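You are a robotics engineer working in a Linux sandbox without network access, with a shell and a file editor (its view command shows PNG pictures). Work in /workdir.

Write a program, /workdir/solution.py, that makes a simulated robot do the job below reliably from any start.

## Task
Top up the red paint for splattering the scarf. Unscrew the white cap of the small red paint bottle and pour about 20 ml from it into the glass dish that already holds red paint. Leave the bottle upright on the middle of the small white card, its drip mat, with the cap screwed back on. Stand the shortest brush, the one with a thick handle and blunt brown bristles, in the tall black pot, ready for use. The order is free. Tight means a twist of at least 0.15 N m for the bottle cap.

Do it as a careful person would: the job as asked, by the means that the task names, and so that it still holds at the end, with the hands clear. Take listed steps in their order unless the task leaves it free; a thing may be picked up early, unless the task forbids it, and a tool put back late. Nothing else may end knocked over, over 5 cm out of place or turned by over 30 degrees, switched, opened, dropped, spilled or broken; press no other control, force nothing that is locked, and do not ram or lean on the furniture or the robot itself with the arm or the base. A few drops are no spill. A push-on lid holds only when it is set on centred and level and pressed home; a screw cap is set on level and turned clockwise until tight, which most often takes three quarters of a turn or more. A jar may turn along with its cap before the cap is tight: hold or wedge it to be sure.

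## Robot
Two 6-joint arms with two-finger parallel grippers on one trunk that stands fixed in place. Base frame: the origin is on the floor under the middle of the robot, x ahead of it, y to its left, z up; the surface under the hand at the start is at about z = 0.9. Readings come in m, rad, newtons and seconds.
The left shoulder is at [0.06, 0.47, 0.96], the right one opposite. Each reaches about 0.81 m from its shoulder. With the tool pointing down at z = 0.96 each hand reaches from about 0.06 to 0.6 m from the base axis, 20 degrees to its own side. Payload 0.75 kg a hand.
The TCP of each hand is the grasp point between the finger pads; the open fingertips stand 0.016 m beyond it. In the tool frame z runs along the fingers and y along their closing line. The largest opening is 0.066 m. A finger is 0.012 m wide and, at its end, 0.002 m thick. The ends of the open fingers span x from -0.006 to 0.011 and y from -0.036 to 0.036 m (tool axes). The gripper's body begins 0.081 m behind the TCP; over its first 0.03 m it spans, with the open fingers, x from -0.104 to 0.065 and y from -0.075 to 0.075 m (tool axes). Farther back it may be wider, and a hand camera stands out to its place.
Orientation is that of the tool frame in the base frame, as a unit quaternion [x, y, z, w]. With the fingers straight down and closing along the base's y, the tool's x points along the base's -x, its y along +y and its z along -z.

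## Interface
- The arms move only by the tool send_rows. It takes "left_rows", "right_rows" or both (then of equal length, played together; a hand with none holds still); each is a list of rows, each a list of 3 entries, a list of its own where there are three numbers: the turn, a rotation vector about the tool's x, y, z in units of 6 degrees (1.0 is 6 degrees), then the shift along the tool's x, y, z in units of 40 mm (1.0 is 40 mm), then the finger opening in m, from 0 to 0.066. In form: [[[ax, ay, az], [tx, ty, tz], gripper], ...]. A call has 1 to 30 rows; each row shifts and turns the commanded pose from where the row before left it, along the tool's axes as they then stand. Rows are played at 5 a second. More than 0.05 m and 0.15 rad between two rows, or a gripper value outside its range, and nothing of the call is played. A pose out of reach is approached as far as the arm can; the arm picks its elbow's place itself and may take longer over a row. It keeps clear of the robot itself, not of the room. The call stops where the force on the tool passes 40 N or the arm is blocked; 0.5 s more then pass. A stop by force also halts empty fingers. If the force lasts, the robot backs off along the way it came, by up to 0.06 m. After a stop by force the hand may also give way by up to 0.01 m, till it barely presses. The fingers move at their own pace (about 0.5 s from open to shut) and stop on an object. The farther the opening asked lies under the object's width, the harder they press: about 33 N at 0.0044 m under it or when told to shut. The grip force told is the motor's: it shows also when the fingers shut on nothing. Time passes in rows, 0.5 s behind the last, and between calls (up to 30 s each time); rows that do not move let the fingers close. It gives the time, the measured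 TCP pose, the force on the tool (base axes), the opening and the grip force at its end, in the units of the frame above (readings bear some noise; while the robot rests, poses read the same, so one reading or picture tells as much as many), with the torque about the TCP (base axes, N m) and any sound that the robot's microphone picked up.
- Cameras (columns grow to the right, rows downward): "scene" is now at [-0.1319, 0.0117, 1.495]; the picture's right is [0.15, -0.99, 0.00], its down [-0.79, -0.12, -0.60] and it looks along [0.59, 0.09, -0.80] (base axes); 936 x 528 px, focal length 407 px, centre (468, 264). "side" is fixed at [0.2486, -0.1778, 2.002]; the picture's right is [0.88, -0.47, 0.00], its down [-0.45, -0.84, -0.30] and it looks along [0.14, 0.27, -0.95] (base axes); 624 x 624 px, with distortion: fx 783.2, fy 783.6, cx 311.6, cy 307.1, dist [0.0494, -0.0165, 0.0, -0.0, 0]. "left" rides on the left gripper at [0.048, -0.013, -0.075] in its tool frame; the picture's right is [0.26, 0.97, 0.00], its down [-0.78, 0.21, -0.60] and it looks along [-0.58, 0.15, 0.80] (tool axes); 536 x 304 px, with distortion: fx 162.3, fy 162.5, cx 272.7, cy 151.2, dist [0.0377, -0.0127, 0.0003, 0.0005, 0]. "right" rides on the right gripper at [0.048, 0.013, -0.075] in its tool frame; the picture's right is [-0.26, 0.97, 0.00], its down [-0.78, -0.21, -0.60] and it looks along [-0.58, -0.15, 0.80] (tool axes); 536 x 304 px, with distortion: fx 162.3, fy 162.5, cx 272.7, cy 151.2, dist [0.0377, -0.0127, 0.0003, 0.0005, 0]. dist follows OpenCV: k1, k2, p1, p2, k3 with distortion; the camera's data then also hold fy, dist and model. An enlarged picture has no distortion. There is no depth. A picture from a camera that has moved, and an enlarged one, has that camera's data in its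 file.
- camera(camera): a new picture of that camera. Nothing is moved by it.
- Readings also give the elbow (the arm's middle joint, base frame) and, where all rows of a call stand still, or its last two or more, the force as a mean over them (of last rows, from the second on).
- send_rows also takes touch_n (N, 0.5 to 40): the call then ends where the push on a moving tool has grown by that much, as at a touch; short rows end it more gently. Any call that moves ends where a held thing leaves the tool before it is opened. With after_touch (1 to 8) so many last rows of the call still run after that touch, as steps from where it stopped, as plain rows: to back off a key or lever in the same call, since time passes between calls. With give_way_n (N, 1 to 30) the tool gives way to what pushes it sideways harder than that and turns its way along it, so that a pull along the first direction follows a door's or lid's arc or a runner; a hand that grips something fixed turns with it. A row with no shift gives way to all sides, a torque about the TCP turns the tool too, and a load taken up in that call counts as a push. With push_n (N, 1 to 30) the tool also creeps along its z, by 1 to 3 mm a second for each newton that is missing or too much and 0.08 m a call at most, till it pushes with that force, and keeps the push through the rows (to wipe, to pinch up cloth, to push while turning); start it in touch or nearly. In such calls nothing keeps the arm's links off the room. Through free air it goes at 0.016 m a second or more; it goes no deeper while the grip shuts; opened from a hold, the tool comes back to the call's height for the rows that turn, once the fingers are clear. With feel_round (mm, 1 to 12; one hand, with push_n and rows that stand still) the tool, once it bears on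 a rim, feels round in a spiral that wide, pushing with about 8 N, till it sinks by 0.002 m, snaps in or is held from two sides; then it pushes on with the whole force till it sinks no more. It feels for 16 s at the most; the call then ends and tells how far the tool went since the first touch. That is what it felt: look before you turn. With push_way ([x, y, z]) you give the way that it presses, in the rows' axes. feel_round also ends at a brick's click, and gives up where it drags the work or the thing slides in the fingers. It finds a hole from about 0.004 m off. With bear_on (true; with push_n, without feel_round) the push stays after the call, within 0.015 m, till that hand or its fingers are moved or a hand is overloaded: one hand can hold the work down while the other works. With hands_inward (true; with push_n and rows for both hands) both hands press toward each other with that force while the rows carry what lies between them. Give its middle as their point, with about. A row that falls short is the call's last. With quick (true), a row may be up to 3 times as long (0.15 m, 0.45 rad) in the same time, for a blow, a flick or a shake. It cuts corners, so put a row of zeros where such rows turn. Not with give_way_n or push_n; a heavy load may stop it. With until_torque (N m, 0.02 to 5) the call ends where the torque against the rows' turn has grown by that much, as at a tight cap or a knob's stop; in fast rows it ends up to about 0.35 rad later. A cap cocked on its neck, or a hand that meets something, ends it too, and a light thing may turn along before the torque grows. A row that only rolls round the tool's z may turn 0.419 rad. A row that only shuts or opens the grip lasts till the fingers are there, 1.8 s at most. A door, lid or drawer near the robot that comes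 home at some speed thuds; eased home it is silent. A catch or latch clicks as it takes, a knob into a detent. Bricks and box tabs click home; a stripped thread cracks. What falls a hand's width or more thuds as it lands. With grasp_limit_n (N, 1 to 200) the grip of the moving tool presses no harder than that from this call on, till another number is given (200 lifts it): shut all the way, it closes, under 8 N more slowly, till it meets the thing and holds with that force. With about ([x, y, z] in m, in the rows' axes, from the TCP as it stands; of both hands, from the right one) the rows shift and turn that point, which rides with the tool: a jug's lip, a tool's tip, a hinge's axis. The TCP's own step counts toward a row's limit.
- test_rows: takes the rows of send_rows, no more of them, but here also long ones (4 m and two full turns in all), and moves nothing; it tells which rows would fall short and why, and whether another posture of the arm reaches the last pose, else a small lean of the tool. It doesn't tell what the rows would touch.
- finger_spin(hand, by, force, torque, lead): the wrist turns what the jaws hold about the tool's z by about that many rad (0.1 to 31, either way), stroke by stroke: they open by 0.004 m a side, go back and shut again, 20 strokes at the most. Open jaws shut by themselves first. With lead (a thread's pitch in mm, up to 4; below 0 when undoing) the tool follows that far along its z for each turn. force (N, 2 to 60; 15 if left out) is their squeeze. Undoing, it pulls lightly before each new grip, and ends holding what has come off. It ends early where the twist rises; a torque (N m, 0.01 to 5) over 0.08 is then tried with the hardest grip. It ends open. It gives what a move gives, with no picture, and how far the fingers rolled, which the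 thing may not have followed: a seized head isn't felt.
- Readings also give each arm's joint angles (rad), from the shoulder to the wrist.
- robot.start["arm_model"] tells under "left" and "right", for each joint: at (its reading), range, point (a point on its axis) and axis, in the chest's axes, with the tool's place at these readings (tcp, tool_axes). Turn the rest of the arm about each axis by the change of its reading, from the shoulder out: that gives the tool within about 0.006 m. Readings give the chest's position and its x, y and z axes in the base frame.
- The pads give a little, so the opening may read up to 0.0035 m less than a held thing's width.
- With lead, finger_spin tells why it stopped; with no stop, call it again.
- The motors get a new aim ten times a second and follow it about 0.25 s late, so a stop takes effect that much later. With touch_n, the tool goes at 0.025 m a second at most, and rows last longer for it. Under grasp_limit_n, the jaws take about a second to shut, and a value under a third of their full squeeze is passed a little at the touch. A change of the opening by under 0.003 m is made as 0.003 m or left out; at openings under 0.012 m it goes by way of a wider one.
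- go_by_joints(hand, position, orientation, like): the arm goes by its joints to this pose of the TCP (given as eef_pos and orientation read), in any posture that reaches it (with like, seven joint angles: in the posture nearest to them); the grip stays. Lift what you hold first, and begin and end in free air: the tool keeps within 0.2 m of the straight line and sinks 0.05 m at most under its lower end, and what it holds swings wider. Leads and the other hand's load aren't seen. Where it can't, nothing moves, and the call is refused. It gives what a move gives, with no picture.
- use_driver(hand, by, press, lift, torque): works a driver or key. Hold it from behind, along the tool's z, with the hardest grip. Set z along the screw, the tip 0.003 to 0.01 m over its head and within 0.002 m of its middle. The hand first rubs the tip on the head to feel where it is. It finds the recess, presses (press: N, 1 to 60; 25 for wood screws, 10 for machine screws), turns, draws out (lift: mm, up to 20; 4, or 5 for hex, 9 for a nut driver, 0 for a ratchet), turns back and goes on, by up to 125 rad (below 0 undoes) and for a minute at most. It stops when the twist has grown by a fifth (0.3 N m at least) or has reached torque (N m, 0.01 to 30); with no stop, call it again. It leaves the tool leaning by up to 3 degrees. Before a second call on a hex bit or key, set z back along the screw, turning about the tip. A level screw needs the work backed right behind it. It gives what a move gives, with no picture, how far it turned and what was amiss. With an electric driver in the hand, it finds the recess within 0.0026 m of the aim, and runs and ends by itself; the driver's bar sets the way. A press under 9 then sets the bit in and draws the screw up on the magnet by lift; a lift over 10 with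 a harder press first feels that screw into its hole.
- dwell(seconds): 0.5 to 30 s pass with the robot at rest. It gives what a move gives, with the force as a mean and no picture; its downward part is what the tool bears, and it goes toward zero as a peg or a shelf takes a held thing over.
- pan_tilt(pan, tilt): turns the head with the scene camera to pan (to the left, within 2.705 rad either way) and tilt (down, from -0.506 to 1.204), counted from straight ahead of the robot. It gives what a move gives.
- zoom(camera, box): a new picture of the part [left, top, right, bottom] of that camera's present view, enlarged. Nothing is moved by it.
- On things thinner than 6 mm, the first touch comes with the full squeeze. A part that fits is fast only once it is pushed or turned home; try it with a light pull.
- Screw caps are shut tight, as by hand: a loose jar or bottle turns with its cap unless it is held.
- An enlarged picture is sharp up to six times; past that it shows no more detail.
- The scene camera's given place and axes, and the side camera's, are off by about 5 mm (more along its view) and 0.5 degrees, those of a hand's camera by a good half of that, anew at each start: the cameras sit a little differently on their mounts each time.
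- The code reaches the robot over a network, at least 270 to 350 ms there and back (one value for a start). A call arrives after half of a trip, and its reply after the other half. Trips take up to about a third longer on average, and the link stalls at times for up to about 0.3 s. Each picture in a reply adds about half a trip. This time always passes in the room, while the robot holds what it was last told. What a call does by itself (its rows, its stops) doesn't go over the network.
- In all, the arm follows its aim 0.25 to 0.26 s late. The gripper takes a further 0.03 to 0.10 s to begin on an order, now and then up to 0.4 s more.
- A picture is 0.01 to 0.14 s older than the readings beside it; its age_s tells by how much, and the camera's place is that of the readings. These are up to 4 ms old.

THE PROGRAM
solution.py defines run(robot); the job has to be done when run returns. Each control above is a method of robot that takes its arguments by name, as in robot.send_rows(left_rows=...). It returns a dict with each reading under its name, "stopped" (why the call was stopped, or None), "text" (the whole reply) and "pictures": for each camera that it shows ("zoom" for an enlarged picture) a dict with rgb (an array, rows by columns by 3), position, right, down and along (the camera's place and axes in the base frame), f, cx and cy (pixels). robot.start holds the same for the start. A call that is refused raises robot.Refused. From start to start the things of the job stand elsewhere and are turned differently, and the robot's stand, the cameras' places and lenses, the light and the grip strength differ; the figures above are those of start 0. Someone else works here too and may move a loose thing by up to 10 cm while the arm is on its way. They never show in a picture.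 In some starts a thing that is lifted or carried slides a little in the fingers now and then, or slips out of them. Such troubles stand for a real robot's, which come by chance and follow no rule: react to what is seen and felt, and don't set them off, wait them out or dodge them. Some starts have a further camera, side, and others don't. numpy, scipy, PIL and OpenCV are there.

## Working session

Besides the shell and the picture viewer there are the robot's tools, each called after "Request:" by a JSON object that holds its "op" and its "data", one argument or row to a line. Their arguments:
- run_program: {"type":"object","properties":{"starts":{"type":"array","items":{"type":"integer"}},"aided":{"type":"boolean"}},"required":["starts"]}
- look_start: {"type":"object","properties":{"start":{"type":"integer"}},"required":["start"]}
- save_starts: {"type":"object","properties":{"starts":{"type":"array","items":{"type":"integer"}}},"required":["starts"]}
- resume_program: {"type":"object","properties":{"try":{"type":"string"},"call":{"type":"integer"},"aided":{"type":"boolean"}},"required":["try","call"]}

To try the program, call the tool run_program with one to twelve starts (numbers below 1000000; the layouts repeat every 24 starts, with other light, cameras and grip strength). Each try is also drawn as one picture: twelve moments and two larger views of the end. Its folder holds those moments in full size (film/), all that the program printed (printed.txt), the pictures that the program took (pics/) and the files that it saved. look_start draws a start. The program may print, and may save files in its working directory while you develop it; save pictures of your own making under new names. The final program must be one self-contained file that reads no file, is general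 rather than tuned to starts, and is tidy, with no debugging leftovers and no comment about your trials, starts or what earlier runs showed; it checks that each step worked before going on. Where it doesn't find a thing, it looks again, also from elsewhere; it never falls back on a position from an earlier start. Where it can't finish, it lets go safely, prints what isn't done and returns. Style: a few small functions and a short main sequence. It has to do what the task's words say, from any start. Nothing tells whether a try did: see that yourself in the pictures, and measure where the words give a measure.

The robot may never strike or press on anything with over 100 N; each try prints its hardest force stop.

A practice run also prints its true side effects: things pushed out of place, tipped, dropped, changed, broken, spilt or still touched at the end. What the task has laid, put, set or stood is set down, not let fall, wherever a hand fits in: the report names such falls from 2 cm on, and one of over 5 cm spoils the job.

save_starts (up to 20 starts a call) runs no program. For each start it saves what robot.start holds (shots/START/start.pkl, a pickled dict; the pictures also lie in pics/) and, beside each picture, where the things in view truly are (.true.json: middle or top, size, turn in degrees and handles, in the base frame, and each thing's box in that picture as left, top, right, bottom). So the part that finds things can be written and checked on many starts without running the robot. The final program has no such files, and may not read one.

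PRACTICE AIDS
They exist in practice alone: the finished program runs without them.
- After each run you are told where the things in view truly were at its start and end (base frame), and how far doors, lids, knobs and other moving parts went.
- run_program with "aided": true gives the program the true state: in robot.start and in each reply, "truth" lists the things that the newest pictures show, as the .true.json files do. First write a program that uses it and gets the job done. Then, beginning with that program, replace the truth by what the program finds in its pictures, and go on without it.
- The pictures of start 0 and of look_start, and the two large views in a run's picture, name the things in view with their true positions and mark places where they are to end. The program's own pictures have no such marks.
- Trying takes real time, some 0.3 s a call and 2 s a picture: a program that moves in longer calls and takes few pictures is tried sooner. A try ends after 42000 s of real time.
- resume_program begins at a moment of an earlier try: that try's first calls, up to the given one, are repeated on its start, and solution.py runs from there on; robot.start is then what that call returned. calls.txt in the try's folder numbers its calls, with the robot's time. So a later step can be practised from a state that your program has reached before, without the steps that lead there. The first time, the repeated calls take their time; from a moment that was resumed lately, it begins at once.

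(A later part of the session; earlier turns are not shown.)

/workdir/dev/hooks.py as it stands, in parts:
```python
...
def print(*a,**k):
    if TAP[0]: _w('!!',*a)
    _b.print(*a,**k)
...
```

```bash
cd /workdir; ls; ls dev | head -150; wc -l solution.py src/*.py; diff -r src dev/src_v9
```

```text
dev
old
pics
runs
shots
solution.py
src
start0
__pycache__
brush_set.pkl
bs.pkl
build.py
camfit.pkl
camfit2.pkl
core.py
core_old.py
e1.py
e2.py
e3.py
e4.py
e40.py
e41.py
e42.py
e5.py
e6.py
e7.py
e8.py
ed.py
efit.py
exp_cap.py
exp_capdrop.py
exp_dish.py
final_051.py
fm.py
hooks.py
lib0.py
lint.py
m.png
m0.png
m1.png
m1.py
mont.py
o1.txt
o2.txt
off.py
pairs_051_start125.pkl
pairs_051_start130.pkl
pairs_051_start134.pkl
pm.py
pv.py
r47.pkl
r51.pkl
r70_125.pkl
r70_130.pkl
src_v1
src_v2
src_v3
src_v4
src_v5
src_v6
src_v7
src_v8
src_v9
sum.sh
t1.py
t10.py
t11.py
t12.py
t13.py
t14.py
t15.py
t16.py
t17.py
t18.py
t19.py
t2.py
t20.py
t21.py
t22.py
t23.py
t24.py
t25.py
t26.py
t27.py
t28.py
t29.py
t3.py
t30.py
t31.py
t32.py
t33.py
t34.py
t35.py
t36.py
t37.py
t38.py
t39.py
t4.py
t40.py
t41.py
t42.py
t43.py
t44.py
t45.py
t46.py
t47.py
t48.py
t49.py
t5.py
t50.py
t51.py
t52.py
t53.py
t54.py
t55.py
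t56.py
t57.py
t58.py
t59.py
t6.py
t60.py
t61.py
t62.py
t63.py
t64.py
t65.py
t66.py
t67.py
t68.py
t69.py
t7.py
t70.py
t8.py
t9.py
x1.py
x2.py
x3.py
  1840 solution.py
   185 src/a_geometry.py
   198 src/b_vision.py
   119 src/c_things.py
   204 src/d_arm.py
   335 src/e_cell.py
   202 src/f_moves.py
    75 src/g_brush.py
   138 src/h_bottle.py
   208 src/i_cap.py
   135 src/j_pour.py
    64 src/k_main.py
  3703 total
diff -r src/c_things.py dev/src_v9/c_things.py
16d15
<     "bottle's body": revolved([(17, 5, 17, 65)], [(16.9, 65.6, 0), (16.4, 1, 0)], 3),
diff -r src/i_cap.py dev/src_v9/i_cap.py
38,41c38
<     """See by all three cameras where the bottle and the cap are in the hands. Gives the cap's height over its seat.
< 
<     Once the cap is so low that it hides the neck, only the body is fitted, and its height is taken as known.
<     """
---
>     """See by all three cameras where the bottle and the cap are in the hands. Gives the cap's height over its seat."""
46,51c43,46
<     dump_pair(cell, views)  #D
<     bottle, neck = above(left.thing, max(0, TABLE - left.thing[2, 3])), SEAT @ CAP_MIDDLE
<     shape, doubt = ("open bottle", 0.004) if (right.thing - bottle @ SEAT)[2, 3] > 0.03 else ("bottle's body", 0.0007)
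<     (bottle, cap), held = fit_poses(views, [(OUTLINES[shape], bottle, [0.004, 0.004, doubt, 0.03, 0.03, 1e-6], neck),
<                                             (OUTLINES["cap"], right.thing, [0.004] * 3 + [0.03, 0.03, 1e-6], CAP_MIDDLE)], 48)
<     log("pair", held, (cap @ CAP_MIDDLE - bottle @ neck)[:3, 3] / MM, bottle[:3, 2], cap[:3, 2], bottle[2, 3])  #D
---
>     spread, pivots = [0.004, 0.004, 0.004, 0.03, 0.03, 1e-6], (SEAT @ CAP_MIDDLE, CAP_MIDDLE)
>     poses, held = fit_poses(views, [(OUTLINES["open bottle"], left.thing, spread, pivots[0]),
>                                     (OUTLINES["cap"], right.thing, spread, pivots[1])], 16)
>     log("pair", held, (poses[1] @ pivots[1] - poses[0] @ pivots[0])[:3, 3] / MM, poses[0][:3, 2], poses[1][:3, 2], poses[0][2, 3])  #D
54,55c49,50
<     left.in_hand = inv(left.pose) @ upright(bottle, bottle @ neck) @ inv(neck)
<     right.in_hand = inv(right.pose) @ cap
---
>     left.in_hand = inv(left.pose) @ upright(poses[0], poses[0] @ pivots[0]) @ inv(pivots[0])
>     right.in_hand = inv(right.pose) @ poses[1]
164,165d158
<             if apart(right.thing, left.thing) > 0.003:
<                 return False
```

```bash
cd /workdir; rm -rf dev/src_v10; cp -r src dev/src_v10; python dev/build.py final; python dev/lint.py | tail -20; cp solution.py dev/final_053.py; diff solution.py dev/final_051.py; python -c "import solution; print(solution.run)"; sed -n 1,208p src/i_cap.py
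```

```text
unused local reach fit_poses
unused local roll fit_poses
unused local share fit_poses
unused local enlarge survey
unused local clearance lookouts
unused local sighting adjust
unused local clearance best_way
unused local grip plan_put
unused local place plan_put
unused local grips take_lying
unused local plan_use take_lying
unused local pot plan_stand
unused local pose plan_stand
unused local pitch plan_reach
unused local roll plan_reach
unused local point plan_reach
unused local arm straight_down
unused local point straight_down
attrs never read set()
longest line 136 longest funcs [(21, 'fit_poses'), (21, 'revolved'), (22, 'lookouts'), (22, 'pour_portions'), (28, 'route'), (34, 'adjust')]
399d398
<     "bottle's body": revolved([(17, 5, 17, 65)], [(16.9, 65.6, 0), (16.4, 1, 0)], 3),
1488,1491c1487
<     """See by all three cameras where the bottle and the cap are in the hands. Gives the cap's height over its seat.
< 
<     Once the cap is so low that it hides the neck, only the body is fitted, and its height is taken as known.
<     """
---
>     """See by all three cameras where the bottle and the cap are in the hands. Gives the cap's height over its seat."""
1496,1499c1492,1494
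<     bottle, neck = above(left.thing, max(0, TABLE - left.thing[2, 3])), SEAT @ CAP_MIDDLE
<     shape, doubt = ("open bottle", 0.004) if (right.thing - bottle @ SEAT)[2, 3] > 0.03 else ("bottle's body", 0.0007)
<     (bottle, cap), held = fit_poses(views, [(OUTLINES[shape], bottle, [0.004, 0.004, doubt, 0.03, 0.03, 1e-6], neck),
<                                             (OUTLINES["cap"], right.thing, [0.004] * 3 + [0.03, 0.03, 1e-6], CAP_MIDDLE)], 48)
---
>     spread, pivots = [0.004, 0.004, 0.004, 0.03, 0.03, 1e-6], (SEAT @ CAP_MIDDLE, CAP_MIDDLE)
>     poses, held = fit_poses(views, [(OUTLINES["open bottle"], left.thing, spread, pivots[0]),
>                                     (OUTLINES["cap"], right.thing, spread, pivots[1])], 16)
1502,1503c1497,1498
<     left.in_hand = inv(left.pose) @ upright(bottle, bottle @ neck) @ inv(neck)
<     right.in_hand = inv(right.pose) @ cap
---
>     left.in_hand = inv(left.pose) @ upright(poses[0], poses[0] @ pivots[0]) @ inv(pivots[0])
>     right.in_hand = inv(right.pose) @ poses[1]
1611,1612d1605
<             if apart(right.thing, left.thing) > 0.003:
<                 return False
<function run at 0x7ff903ee6020>
# ---------------------------------------------------------------- the cap

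SEAT, CAP_MIDDLE = shift(z=0.0769), shift(z=0.008)
THREAD_PITCH, STROKE_END, LONG_STROKE_END, TIGHT = 0.0033, 2.65, 2.9, 0.22


def straight_down(arm, point, roll):
    """The joint angles at which the tool points down at the point, with the last joint at this angle, or None."""
    found = [q for spin in (0, np.pi) for q in arm.postures(tool_pose(point, spin, np.pi / 2)) if abs(q[3]) < 1.5]
    return np.r_[found[0][:5], roll] if found else None


def over_bottle(cell, height, roll):
    q = straight_down(cell.right, cell.places["bottle"][:3, 3] + UP * (CAP_GRIP + height), roll)
    if q is None:
        raise Trouble("the right hand cannot get over the bottle")
    return q


def regrip_cap(cell, angle):
    """Let go of the cap, roll back to the angle and take hold again, centring on it by sight."""
    arm = cell.right
    arm.open(0.044)
    arm.roll(angle, rate=0.25)
    cell.places["bottle"] = shift(*arm.pose[:2, 3], TABLE)
    close_on(cell, arm, "bottle", shift(z=CAP_GRIP) @ shift(*-arm.pose[:3, 3]) @ arm.pose, "cap")
    arm.in_hand = arm.in_hand @ SEAT


def unscrew(arm):
    while arm.q[5] > 0.15 - LONG_STROKE_END:
        before = arm.q[5]
        if arm.roll(-LONG_STROKE_END, THREAD_PITCH) or arm.q[5] > before - 0.05:
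            raise Trouble("the cap does not turn")


def cap_gap(cell):
    """See by all three cameras where the bottle and the cap are in the hands. Gives the cap's height over its seat.

    Once the cap is so low that it hides the neck, only the body is fitted, and its height is taken as known.
    """
    left, right = cell.arms
    views = [cell.snapshot(left), cell.snapshot(right), cell.zoom(left.pose[:3, 3] + UP * 0.06, 0.05)][::-1]
    left.check_hold()
    right.check_hold()
    dump_pair(cell, views)  #D
    bottle, neck = above(left.thing, max(0, TABLE - left.thing[2, 3])), SEAT @ CAP_MIDDLE
    shape, doubt = ("open bottle", 0.004) if (right.thing - bottle @ SEAT)[2, 3] > 0.03 else ("bottle's body", 0.0007)
    (bottle, cap), held = fit_poses(views, [(OUTLINES[shape], bottle, [0.004, 0.004, doubt, 0.03, 0.03, 1e-6], neck),
                                            (OUTLINES["cap"], right.thing, [0.004] * 3 + [0.03, 0.03, 1e-6], CAP_MIDDLE)], 48)
    log("pair", held, (cap @ CAP_MIDDLE - bottle @ neck)[:3, 3] / MM, bottle[:3, 2], cap[:3, 2], bottle[2, 3])  #D
    if min(held) < 0.38:
        raise Trouble("the cap and the bottle's neck cannot be made out")
    left.in_hand = inv(left.pose) @ upright(bottle, bottle @ neck) @ inv(neck)
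    right.in_hand = inv(right.pose) @ cap
    return (right.thing - left.thing @ SEAT)[2, 3]


def lift_cap(cell):
    """Try the cap with a short pull and, if the bottle stays behind, lift it off. Tells whether it came."""
    left, right = cell.arms
    start, level = right.pose, left.pose[2, 3]
    right.line(above(start, 0.01), 0.003, 0.004)
    log("pull", (left.pose[2, 3] - level) / MM, (right.pose - start)[2, 3] / MM)  #D
    if (right.pose - start)[2, 3] - (left.pose[2, 3] - level) < 0.005:
        right.line(start, 0.003, 2 * MM)
        return False
    right.line(above(start, 0.032), 0.005, 2 * MM)
    right.holds, cell.shapes["bottle"] = "cap", "open bottle"
    if cap_gap(cell) < 0.02:
        raise Trouble("the cap is not clear of the neck")
    return True


def take_cap_off(cell):
    """Grasp the cap of the held bottle and turn it till it comes off."""
    arm = cell.right
    cell.places["bottle"] = shift(*cell.left.thing[:2, 3], TABLE)
    q = over_bottle(cell, 0.07, LONG_STROKE_END)
    grasp(cell, arm, "bottle", [arm.pose_at(q), above(arm.pose_at(q), -0.07)], q, "cap")
    arm.in_hand = arm.in_hand @ SEAT
    for _ in range(3):
        unscrew(arm)
        if lift_cap(cell):
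            return
        regrip_cap(cell, LONG_STROKE_END)
    raise Trouble("the cap does not come off")


def raise_cap(cell):
    """Lift the held cap straight up till it is well above the bottle's neck."""
    cell.right.line(above(cell.right.pose, TABLE + 0.127 - cell.right.thing[2, 3]), 0.006, 0.01)


def plan_cap_spot(cell):
    """The way down to a free part of the table, out of the bottle's way, and the joint angles at its top."""
    arm, plans = cell.right, [NO_WAY]
    for x, y in product((0.06, 0.1), (0.2, 0.25, 0.3, 0.35, 0.4)):
        q = straight_down(arm, cell.near_edge(x, cell.spot[1, 3] - y)[:3, 3] + UP * 0.13, -STROKE_END)
        if q is not None:
            score, way, _ = best_way(cell, arm, [[arm.pose_at(q), above(arm.pose_at(q), -0.1)]], ["table"], q)
            plans.append((score * (1 + 0.2 * y), way, q))
    return require(max(plans, key=first_item), "take the cap aside")


def hold_cap_aside(cell):
    """If the held cap is near the bottle, take it away and hold it low over the table."""
    if cell.right.holds == "cap" and apart(cell.right.pose, cell.spot) < 0.12:
        way, q = plan_cap_spot(cell)
        raise_cap(cell)
        cell.travel(cell.right, q, ["bottle"])
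        cell.right.line(way[1])


def put_cap_down(cell):
    hold_cap_aside(cell)
    put_down(cell, cell.right, shift(*plan_cap_spot(cell)[0][1][:2, 3], TABLE))


def pick_cap_up(cell):
    """Find the cap on the table and take it from straight above."""
    cell.park(cell.right)
    survey(cell, "cap")
    grips = [tool_pose(cell.places["cap"][:3, 3] + UP * 0.018, spin, np.pi / 2) for spin in np.arange(0, 360, 30) * DEG]
    ways = [[behind(T, 0.07), T, above(T, LIFT)] for T in grips]
    way, q = require(best_way(cell, cell.right, ways, ["cap", "table"], opening=JAWS["cap"][0]), "take the cap")
    pick_up(cell, cell.right, "cap", way, q)
    del cell.places["cap"]


def hold_cap_square(cell):
    """Have the cap in the right hand, square and deep enough between the fingers, if need be by way of the table."""
    arm = cell.right
    if arm.holds:
        follow_slide(cell, arm)
        if angle_between(arm.in_hand[:3, 2], -UP) > 5 * DEG or abs(arm.in_hand[0, 3]) > 0.006 or arm.in_hand[2, 3] > 0.024:
            put_cap_down(cell)
    if not arm.holds:
        pick_cap_up(cell)


def open_bottle(cell):
    """Leave the bottle open in the left hand."""
    if not cell.left.holds:
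        hold_bottle(cell)
    elif not cell.right.holds and not lifted(cell.left):
        neck = apply(shift(*cell.left.thing[:3, 3]), grid(-9, [-3, 0, 3], [82, 86]))
        cell.shapes["bottle"] = "open bottle" if redness(cell.overview(), neck).mean() > 0.5 else "bottle"
        regrip_bottle(cell)
    if cell.looks("bottle") == "bottle":
        take_cap_off(cell)


def lower_cap(cell):
    """Lower the cap level onto the neck, centring it by sight and, where it catches, by feel. Tells whether it got to the thread."""
    left, right = cell.arms
    cell.travel(right, over_bottle(cell, 0.05, -STROKE_END), ["bottle"])
    for gap in (0.042, 0.034):
        right.line(right.tool_for(above(upright(right.thing, left.thing @ SEAT), gap)), 0.005, 1.5 * MM)
        cap_gap(cell)
    for gap, press in np.array([(25, 12), (11, 8), (2, 13)]) * MM:
        right.sink(shift(*(above(left.thing @ SEAT, gap) - right.thing)[:3, 3]) @ right.pose, 0.0013, press)
        if cap_gap(cell) > gap + 0.005:
            if apart(right.thing, left.thing) > 0.003:
                return False
            right.send(np.zeros((10, 6)), push_n=6, feel_round=3)
            if cap_gap(cell) > 0.007:
                return False
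    return True


def set_cap_on(cell):
    for _ in range(6):
        hold_cap_square(cell)
        raise_cap(cell)
        if lower_cap(cell):
            cell.right.holds, cell.shapes["bottle"] = None, "bottle"
            return
        raise_cap(cell)
    raise Trouble("the cap does not go onto the neck")


def tighten(cell):
    """Turn the cap clockwise till it resists, and a little further. Gives the angle that it took."""
    arm, turned = cell.right, 0
    for _ in range(8):
        if arm.q[5] > STROKE_END - 0.2:
            regrip_cap(cell, 0.2 - STROKE_END)
        before = arm.q[5]
        stopped = arm.roll(STROKE_END, THREAD_PITCH, until_torque=TIGHT)
        turned += arm.q[5] - before
        if stopped:
            arm.roll(arm.q[5] + 0.2, rate=0.03)
        log("tighten", turned, arm.torque, bool(stopped))  #D
        if stopped and arm.torque > TIGHT:
            return turned
    raise Trouble("the cap does not get tight")


def close_bottle(cell):
    """Screw the cap back on. One that binds early is cocked, and one that stays high is not home."""
    open_bottle(cell)
    hold_cap_aside(cell)
    regrip_bottle(cell)
    set_cap_on(cell)
    if tighten(cell) < 3.8 or cap_gap(cell) > 0.012:
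        raise Trouble("the cap went on crooked")
    let_go(cell.right)
```

Request:
{"op": "run_program", "data": {
  "starts": [138,139,140,141,142,143,144,145,146,147,148,149]
}}

```text
start 138: the program ran to its end; ended at 1060 s after 622 calls; force stops 1, the hardest at 40 N; side effects: none; picture: runs/054_start138/film.png
truly, at the start (base frame, m): paint bottle middle [0.501, 0.0, 0.948], turned -90.0 degrees; red paint dish middle [0.392, 0.15, 0.918], turned 113.0 degrees; blank gift card middle [0.425, 0.01, 0.9], turned 0.0 degrees; stencil brush middle [0.306, -0.052, 0.907], turned 90.0 degrees; brush pot middle [0.478, -0.153, 0.962], turned 17.0 degrees
truly, at the end (base frame, m): paint bottle middle [0.422, 0.008, 0.948], turned -57.0 degrees; red paint dish middle [0.392, 0.15, 0.918], turned 113.0 degrees; blank gift card middle [0.425, 0.01, 0.9], turned 0.0 degrees; stencil brush middle [0.484, -0.141, 0.979], turned 71.0 degrees; brush pot middle [0.478, -0.153, 0.962], turned 17.0 degrees
pour: the left arm was stopped (stopped in row 1 (left hand): the force on the tool passed its limit at 40 N (the readings are from after the stop); the commanded pose is now the measured one)
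The job is done.

start 139: the program ran to its end; ended at 911 s after 523 calls; force stops 0; side effects: none; picture: runs/054_start139/film.png
truly, at the start (base frame, m): paint bottle middle [0.501, -0.05, 0.948], turned -90.0 degrees; red paint dish middle [0.504, 0.139, 0.918], turned -167.0 degrees; blank gift card middle [0.425, -0.04, 0.9], turned 0.0 degrees; stencil brush middle [0.405, -0.264, 0.907], turned -56.0 degrees; brush pot middle [0.589, -0.057, 0.962], turned -89.0 degrees
truly, at the end (base frame, m): paint bottle middle [0.421, -0.043, 0.948], turned 32.0 degrees; red paint dish middle [0.504, 0.139, 0.918], turned -167.0 degrees; blank gift card middle [0.425, -0.04, 0.9], turned 0.0 degrees; stencil brush middle [0.595, -0.058, 0.977], turned 23.0 degrees; brush pot middle [0.589, -0.057, 0.962], turned -89.0 degrees
The job is done.

start 140: the program ran to its end; ended at 960 s after 511 calls; force stops 0; side effects: none; picture: runs/054_start140/film.png
truly, at the start (base frame, m): paint bottle middle [0.551, -0.15, 0.948], turned -90.0 degrees; red paint dish middle [0.471, 0.089, 0.918], turned 86.0 degrees; blank gift card middle [0.475, -0.14, 0.9], turned 0.0 degrees; stencil brush middle [0.406, -0.352, 0.907], turned -90.0 degrees; brush pot middle [0.495, -0.258, 0.962], turned -4.0 degrees; bottle cap middle [0.552, -0.15, 0.988], turned -90.0 degrees
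truly, at the end (base frame, m): paint bottle middle [0.474, -0.138, 0.948], turned -21.0 degrees; red paint dish middle [0.471, 0.089, 0.918], turned 86.0 degrees; blank gift card middle [0.475, -0.14, 0.9], turned 0.0 degrees; stencil brush middle [0.505, -0.25, 0.979], turned 49.0 degrees; brush pot middle [0.495, -0.258, 0.962], turned -4.0 degrees
The job is done.

start 141: the program ran to its end; ended at 1260 s after 730 calls; force stops 0; side effects: none; picture: runs/054_start141/film.png
truly, at the start (base frame, m): paint bottle middle [0.551, -0.05, 0.948], turned -90.0 degrees; red paint dish middle [0.581, 0.053, 0.918], turned 147.0 degrees; blank gift card middle [0.475, -0.04, 0.9], turned 0.0 degrees; stencil brush middle [0.345, -0.165, 0.907], turned -52.0 degrees; brush pot middle [0.649, -0.083, 0.962], turned 124.0 degrees
truly, at the end (base frame, m): paint bottle middle [0.472, -0.041, 0.948], turned -95.0 degrees; red paint dish middle [0.581, 0.053, 0.918], turned 147.0 degrees; blank gift card middle [0.475, -0.04, 0.9], turned 0.0 degrees; stencil brush middle [0.626, -0.09, 0.982], turned -177.0 degrees; brush pot middle [0.649, -0.083, 0.962], turned 124.0 degrees
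The job is done.

start 142: the program ran to its end; ended at 922 s after 503 calls; force stops 0; side effects: none; picture: runs/054_start142/film.png
truly, at the start (base frame, m): paint bottle middle [0.551, -0.1, 0.948], turned -90.0 degrees; red paint dish middle [0.541, 0.099, 0.918], turned -80.0 degrees; blank gift card middle [0.475, -0.09, 0.9], turned 0.0 degrees; stencil brush middle [0.482, -0.237, 0.907], turned -98.0 degrees; brush pot middle [0.575, -0.197, 0.962], turned 75.0 degrees
truly, at the end (base frame, m): paint bottle middle [0.472, -0.09, 0.948], turned 18.0 degrees; red paint dish middle [0.541, 0.099, 0.918], turned -80.0 degrees; blank gift card middle [0.475, -0.09, 0.9], turned 0.0 degrees; stencil brush middle [0.586, -0.193, 0.979], turned 11.0 degrees; brush pot middle [0.575, -0.197, 0.962], turned 75.0 degrees
The job is done.

start 143: the program ran to its end; ended at 934 s after 504 calls; force stops 0; side effects: none; picture: runs/054_start143/film.png
truly, at the start (base frame, m): paint bottle middle [0.501, -0.1, 0.948], turned -90.0 degrees; red paint dish middle [0.449, 0.143, 0.918], turned -40.0 degrees; blank gift card middle [0.425, -0.09, 0.9], turned 0.0 degrees; stencil brush middle [0.303, -0.118, 0.907], turned -76.0 degrees; brush pot middle [0.516, -0.207, 0.962], turned 133.0 degrees; bottle cap middle [0.502, -0.1, 0.988], turned -90.0 degrees
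truly, at the end (base frame, m): paint bottle middle [0.421, -0.092, 0.948], turned -25.0 degrees; red paint dish middle [0.449, 0.143, 0.918], turned -40.0 degrees; blank gift card middle [0.425, -0.09, 0.9], turned 0.0 degrees; stencil brush middle [0.531, -0.207, 0.98], turned 1.0 degrees; brush pot middle [0.516, -0.207, 0.962], turned 133.0 degrees
The job is done.

start 144: the program ran to its end; ended at 1080 s after 576 calls; force stops 0; side effects: none; picture: runs/054_start144/film.png
truly, at the start (base frame, m): paint bottle middle [0.501, 0.1, 0.948], turned -90.0 degrees; red paint dish middle [0.494, 0.255, 0.918], turned 154.0 degrees; blank gift card middle [0.425, 0.11, 0.9], turned 0.0 degrees; stencil brush middle [0.272, 0.103, 0.907], turned 101.0 degrees; brush pot middle [0.448, -0.097, 0.962], turned -63.0 degrees; bottle cap middle [0.502, 0.1, 0.988], turned -90.0 degrees; water glass middle [0.674, 0.205, 0.98], turned -90.0 degrees
truly, at the end (base frame, m): paint bottle middle [0.425, 0.108, 0.948], turned -58.0 degrees; red paint dish middle [0.494, 0.255, 0.918], turned 154.0 degrees; blank gift card middle [0.425, 0.11, 0.9], turned 0.0 degrees; stencil brush middle [0.453, -0.083, 0.98], turned 68.0 degrees; brush pot middle [0.448, -0.097, 0.962], turned -63.0 degrees
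The job is done.

start 145: the program ran to its end; ended at 995 s after 554 calls; force stops 0; side effects: none; picture: runs/054_start145/film.png
truly, at the start (base frame, m): paint bottle middle [0.501, -0.1, 0.948], turned -90.0 degrees; red paint dish middle [0.369, 0.02, 0.918], turned -17.0 degrees; blank gift card middle [0.425, -0.09, 0.9], turned 0.0 degrees; stencil brush middle [0.336, -0.234, 0.907], turned -80.0 degrees; brush pot middle [0.443, -0.308, 0.962], turned 169.0 degrees; bottle cap middle [0.502, -0.1, 0.988], turned -90.0 degrees; yellow paint dish middle [0.631, -0.262, 0.918], turned 70.0 degrees
truly, at the end (base frame, m): paint bottle middle [0.423, -0.092, 0.948], turned -111.0 degrees; red paint dish middle [0.369, 0.02, 0.918], turned -17.0 degrees; blank gift card middle [0.425, -0.09, 0.9], turned 0.0 degrees; stencil brush middle [0.458, -0.314, 0.98], turned -19.0 degrees; brush pot middle [0.443, -0.308, 0.962], turned 169.0 degrees
The job is done.

start 146: the program ran to its end; ended at 954 s after 559 calls; force stops 0; side effects: none; picture: runs/054_start146/film.png
truly, at the start (base frame, m): paint bottle middle [0.501, 0.0, 0.948], turned -90.0 degrees; red paint dish middle [0.442, 0.129, 0.918], turned -6.0 degrees; blank gift card middle [0.425, 0.01, 0.9], turned 0.0 degrees; stencil brush middle [0.307, 0.02, 0.907], turned -57.0 degrees; brush pot middle [0.452, -0.152, 0.962], turned -10.0 degrees
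truly, at the end (base frame, m): paint bottle middle [0.424, 0.012, 0.948], turned -144.0 degrees; red paint dish middle [0.442, 0.129, 0.918], turned -6.0 degrees; blank gift card middle [0.425, 0.01, 0.9], turned 0.0 degrees; stencil brush middle [0.464, -0.146, 0.979], turned 14.0 degrees; brush pot middle [0.452, -0.152, 0.962], turned -10.0 degrees
The job is done.

start 147: the program ran to its end; ended at 1029 s after 546 calls; force stops 0; side effects: none; picture: runs/054_start147/film.png
truly, at the start (base frame, m): paint bottle middle [0.501, 0.1, 0.948], turned -90.0 degrees; red paint dish middle [0.508, 0.249, 0.918], turned 75.0 degrees; blank gift card middle [0.425, 0.11, 0.9], turned 0.0 degrees; stencil brush middle [0.385, -0.101, 0.907], turned 84.0 degrees; brush pot middle [0.485, -0.062, 0.962], turned 82.0 degrees; bottle cap middle [0.502, 0.1, 0.988], turned -90.0 degrees
truly, at the end (base frame, m): paint bottle middle [0.425, 0.111, 0.948], turned -115.0 degrees; red paint dish middle [0.508, 0.249, 0.918], turned 75.0 degrees; blank gift card middle [0.425, 0.11, 0.9], turned 0.0 degrees; stencil brush middle [0.497, -0.059, 0.979], turned 14.0 degrees; brush pot middle [0.485, -0.062, 0.962], turned 82.0 degrees
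The job is done.

start 148: the program ran to its end; ended at 1026 s after 541 calls; force stops 0; side effects: none; picture: runs/054_start148/film.png
truly, at the start (base frame, m): paint bottle middle [0.501, 0.1, 0.948], turned -90.0 degrees; red paint dish middle [0.571, 0.157, 0.918], turned -167.0 degrees; blank gift card middle [0.425, 0.11, 0.9], turned 0.0 degrees; stencil brush middle [0.327, -0.108, 0.907], turned 80.0 degrees; brush pot middle [0.478, -0.041, 0.962], turned -53.0 degrees; bottle cap middle [0.502, 0.1, 0.988], turned -90.0 degrees
truly, at the end (base frame, m): paint bottle middle [0.426, 0.11, 0.948], turned -103.0 degrees; red paint dish middle [0.571, 0.157, 0.918], turned -167.0 degrees; blank gift card middle [0.425, 0.11, 0.9], turned 0.0 degrees; stencil brush middle [0.491, -0.034, 0.98], turned 18.0 degrees; brush pot middle [0.478, -0.041, 0.962], turned -53.0 degrees
The job is done.

start 149: the program ran to its end; ended at 886 s after 487 calls; force stops 0; side effects: none; picture: runs/054_start149/film.png
truly, at the start (base frame, m): paint bottle middle [0.501, -0.1, 0.948], turned -90.0 degrees; red paint dish middle [0.455, 0.106, 0.918], turned -177.0 degrees; blank gift card middle [0.425, -0.09, 0.9], turned 0.0 degrees; stencil brush middle [0.286, -0.13, 0.907], turned -91.0 degrees; brush pot middle [0.606, -0.131, 0.962], turned 43.0 degrees; bottle cap middle [0.502, -0.1, 0.988], turned -90.0 degrees
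truly, at the end (base frame, m): paint bottle middle [0.422, -0.09, 0.948], turned -82.0 degrees; red paint dish middle [0.455, 0.106, 0.918], turned -177.0 degrees; blank gift card middle [0.425, -0.09, 0.9], turned 0.0 degrees; stencil brush middle [0.602, -0.137, 0.977], turned -158.0 degrees; brush pot middle [0.606, -0.131, 0.962], turned 43.0 degrees
The job is done.
```

```bash
cd /workdir; ls runs/054_start138 runs/054_start138/film; cat runs/054_start138/printed.txt; grep -n -i -E "stop|limit" runs/054_start138/calls.txt | head -20; cat src/j_pour.py; cat dev/t61.py
```

```text
runs/054_start138:
calls.txt
film
film.png
pics
printed.txt
solution.py

runs/054_start138/film:
00_0s.png
01_39s.png
02_75s.png
03_131s.png
04_189s.png
05_242s.png
06_346s.png
07_430s.png
08_607s.png
09_844s.png
10_937s.png
11_1060s.png
pour: the left arm was stopped (stopped in row 1 (left hand): the force on the tool passed its limit at 40 N (the readings are from after the stop); the commanded pose is now the measured one)
The job is done.
# ---------------------------------------------------------------- pouring

LIP = shift(0.01, 0, 0.094)
DISH_RADIUS, WANTED = 0.0313, 20.0
ML_PER_M, ML_PER_DEGREE = np.pi * DISH_RADIUS**2 * 1e6, 2.5


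def pour_pose(dish, heading, lean, tilt):
    """The bottle with its lip over the dish, its x axis along the heading, then tilted towards heading + lean."""
    height = np.interp(tilt / DEG, [0, 45, 60, 70, 80, 100], [160, 108, 84, 71, 63, 60]) * MM
    return shift(*dish[:3, 3]) @ turn(2, heading + lean) @ shift(-0.006, 0, height) @ turn(1, tilt) @ inv(LIP) @ turn(2, -lean)


def far_wall(view, dish, heights):
    """Points on the far side of the dish's inner wall, by height and direction."""
    away = np.arctan2(*(dish - view.pose)[1::-1, 3]) + np.linspace(-50, 50, 41) * DEG
    ring = DISH_RADIUS * np.stack([np.cos(away), np.sin(away), 0 * away], 1)
    return dish[:3, 3] + ring + heights[:, None, None] * UP


def paint_level(cell):
    """The height of the paint in the dish: the lowest edge that runs all along the far wall."""
    view = cell.zoom(cell.places["dish"][:3, 3] + UP * 0.02, 0.04)
    dish, held = fit_on_table(view, "dish", cell.places["dish"], 20)
    heights = np.arange(8, 33, 0.1) * MM
    wall = sample(view.lab, view.project(far_wall(view, dish, heights)))
    edge = np.minimum(np.linalg.norm(wall[10:] - wall[:-10], axis=2), 15).mean(1)
    peaks = [i for i in range(8, len(edge) - 8) if edge[i] > 4.5 and edge[i] == edge[i - 8:i + 9].max()]
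    log("level", held, [(heights[i + 5] / MM, edge[i]) for i in peaks])  #D
    if held < 0.55 or not peaks or apart(dish, cell.places["dish"]) > 0.004:
        raise Trouble("the paint in the dish cannot be seen where it was")
    near = slice(peaks[0] - 8, peaks[0] + 9)
    return np.average(heights[5:][near], weights=np.maximum(edge[near] - 0.6 * edge[peaks[0]], 0))


def hides_dish(cell, q):
    """Whether the left arm at these joint angles is between the head and the dish."""
    view = copy(cell.camera)
    view.blockers = carry(inv(view.pose), cell.left.balls(q)) + [0, 0, 0, 0.015]
    return view.hidden(apply(inv(view.pose) @ cell.places["dish"], circle(34, 30, 16))).any()


def plan_pour(cell):
    """The tool's pose for a tilt of the bottle over the dish, and an upright pose beside it that leaves the dish in view.

    Rolling the wrist is preferred, as the bottle can swivel between the pads only across such a tilt.
    """
    arm, dish = cell.left, cell.places["dish"]
    facing = turn(2, -np.arctan2(*arm.in_hand[2, 1::-1]))
    plans = []
    for heading, lean in product(np.arange(-60, 31, 15) * DEG, np.array([-70, -55, -30, 0, 30, 55, 70]) * DEG):
        def tilted(tilt, heading=heading, lean=lean):
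            return arm.tool_for(pour_pose(dish, heading, lean, tilt) @ facing)
        way = [arm.pose] + [tilted(tilt * DEG) for tilt in (0, 25, 45, 60, 80, 105)]
        plans.append((best_way(cell, arm, [way], ["bottle"], arm.q)[0] * (1 - 0.1 * abs(heading) - 0.6 * np.cos(lean)), tilted))
    for score, tilted in sorted(plans, key=first_item, reverse=True)[:16]:
        sides = [shift(x, y) @ tilted(0) for y in (-0.1, 0.1, -0.14, 0.14, 0.18) for x in (-0.04, 0)]
        sides = [T for T in sides if not any(hides_dish(cell, q) for q in arm.postures(T))]
        aside, way, _ = best_way(cell, arm, [[arm.pose, T, tilted(0)] for T in sides], ["bottle"], arm.q)
        log("pour plan", score, aside, np.array(tilted.__defaults__) / DEG)  #D
        if min(score, aside) > 0.003:
            return tilted, way[1]
    raise Trouble("there is no room to pour")


def ready_to_pour(cell):
    """Whether the left hand's camera shows paint under the bottle, and the bottle where it was in the fingers.

    Both were seen to be right a moment ago, so what looks amiss twice running is put down to the light.
    """
    arm = cell.left
    view = cell.snapshot(arm)
    arm.check_hold()
    view.blockers = np.vstack([view.blockers, carry(inv(view.pose) @ arm.thing, BOTTLE_BALLS + [0, 0, 0, 3 * MM])])
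    paint = apply(cell.places["dish"], np.vstack([circle(radius, z) for radius in (12, 24) for z in (4, 8)]))
    paint = paint[view.inside(view.project(paint)) & ~view.hidden(apply(inv(view.pose), paint))]
    slide, before = base_slide(arm, view), cell.amiss
    cell.amiss = len(paint) > 8 and redness(view, paint).mean() < 0.3, slide is None or abs(slide) > 0.005
    log("ready", len(paint), len(paint) and redness(view, paint).mean(), slide, cell.amiss)  #D
    return not any(cell.amiss) or cell.amiss == before


def pour_portion(cell, tilted, aside, tilt):
    """Tilt the bottle this far over the dish for a moment, let it drip off upright, and bring it back beside the dish."""
    arm = cell.left
    try:
        arm.trace(between(arm.pose, tilted(0), 0.015, 0.06) + [tilted(a) for a in np.linspace(5, 45, 9) * DEG])
        if ready_to_pour(cell):
            cell.tilt = tilt
            angles = np.r_[np.linspace(45 * DEG, tilt - 11 * DEG, 10)[1:], tilt - np.array([8, 5, 3, 1.5, 0.5, 0]) * DEG]
            arm.trace([tilted(a) for a in angles])
            arm.wait(1.5)
            log("tilt", cell.tilt / DEG, twist(inv(tilted(cell.tilt)) @ arm.pose) / MM, truth("paint bottle"))  #D
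    finally:
        angles = np.linspace(angle_between(arm.thing[:3, 2], UP), 0, 16)[1:]
        arm.trace([tilted(a) for a in angles])
        arm.wait(4)
        arm.trace(between(arm.pose, aside, 0.015, 0.06))


def pour_portions(cell):
    """Pour at growing tilts, reading the dish's level in between. Tells whether enough is in, not if the bottle has slid."""
    arm = cell.left
    arm.line(above(arm.stand, POUR_LIFT), 0.015, 0.01)
    if not follow_base(cell):
        return False
    survey(cell, "dish")
    tilted, aside = plan_pour(cell)
    arm.line(aside, 0.015, 0.01)
    missing, cell.amiss = np.inf, None
    while True:
        level = paint_level(cell)
        cell.first_level = cell.first_level or level
        before, missing = missing, WANTED - (level - cell.first_level) * ML_PER_M
        log("poured", WANTED - missing)  #D
        if missing < 2:
            return True
        if cell.tilt > 115 * DEG:
            raise Trouble("the bottle gives no more paint")
        if not follow_base(cell):
            return False
        further = np.clip((missing - 0.5) / ML_PER_DEGREE, 1.5 if before - missing < 0.5 else 0, 6) * DEG
        pour_portion(cell, tilted, aside, cell.tilt + further)


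def pour(cell):
    """Pour the wanted amount into the dish, taking the bottle afresh whenever it has slid in the fingers."""
    open_bottle(cell)
    hold_cap_aside(cell)
    for _ in range(10):
        if pour_portions(cell):
            return
        regrip_bottle(cell)
        cell.tilt -= 3 * DEG
    raise Trouble("the bottle keeps sliding in the fingers")
from t60 import *
def level(v,guess):
    dish,held=fit_on_table(v,'dish',guess,60)
    heights=np.arange(8,33,.1)*MM
    wall=sample(v.lab,v.project(far_wall(v,dish,heights)))
    edge=np.minimum(np.linalg.norm(wall[10:]-wall[:-10],axis=2),15).mean(1)
    pk=[i for i in range(8,len(edge)-8) if edge[i]>4.5 and edge[i]==edge[i-8:i+9].max()]
    if not pk: return None,held,dish
    near=slice(pk[0]-8,pk[0]+9)
    return np.average(heights[5:][near],weights=np.maximum(edge[near]-.6*edge[pk[0]],0)),held,dish
ims=[]
for d in sorted(glob.glob(f'/workdir/runs/{sys.argv[1]}_start*')):
    run=d.split('/')[-1]; P=pics(run); L=[]; C={int(l.split()[0]):l.split()[-1] for l in open(d+'/calls.txt')}
    for i,p in enumerate(P):
        if p[2].endswith('zoom.png') and p[3]['f']>1500 and C[p[0]-1]=='send_rows':
            v=vw(p); c=v.rgb[200:330,400:540].reshape(-1,3).astype(float)
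            dirn=v.pose[:3,:3]@np.r_[(v.size/2-v.centre)/v.f,1]; pt=v.pose[:3,3]+dirn*(TABLE+.02-v.pose[2,3])/dirn[2]
            dist=np.linalg.norm(pt-v.pose[:3,3])
            if (c[:,0]>1.8*c[:,1]).mean()>.3:
                h,held,dish=level(v,shift(*pt[:2],TABLE))
                if held>.45 and h: L.append((p[0],h,v,dish,v.size[1]/2/v.f*dist))
    sel=L
    print(run,[f'{l[0]}:{(l[1]-sel[0][1])*ML_PER_M:.1f}' for l in sel],f'first {sel[0][1]/MM:.1f} mm',flush=True)
    for l in (sel[0],sel[-1]):
        v=l[2]; c=v.project(l[3][:3,3]+UP*.018).astype(int); h=int(v.f*.045/np.linalg.norm(l[3][:3,3]-v.pose[:3,3]))
        im=cv2.resize(cv2.getRectSubPix(v.rgb[...,::-1].copy(),(2*h,2*h),tuple(map(float,c))),(250,250),interpolation=cv2.INTER_AREA)
        cv2.putText(im,f'{run[9:]} {l[1]/MM:.1f}mm',(3,15),0,.5,(0,255,255),2); ims.append(im)
show(ims,6)
```

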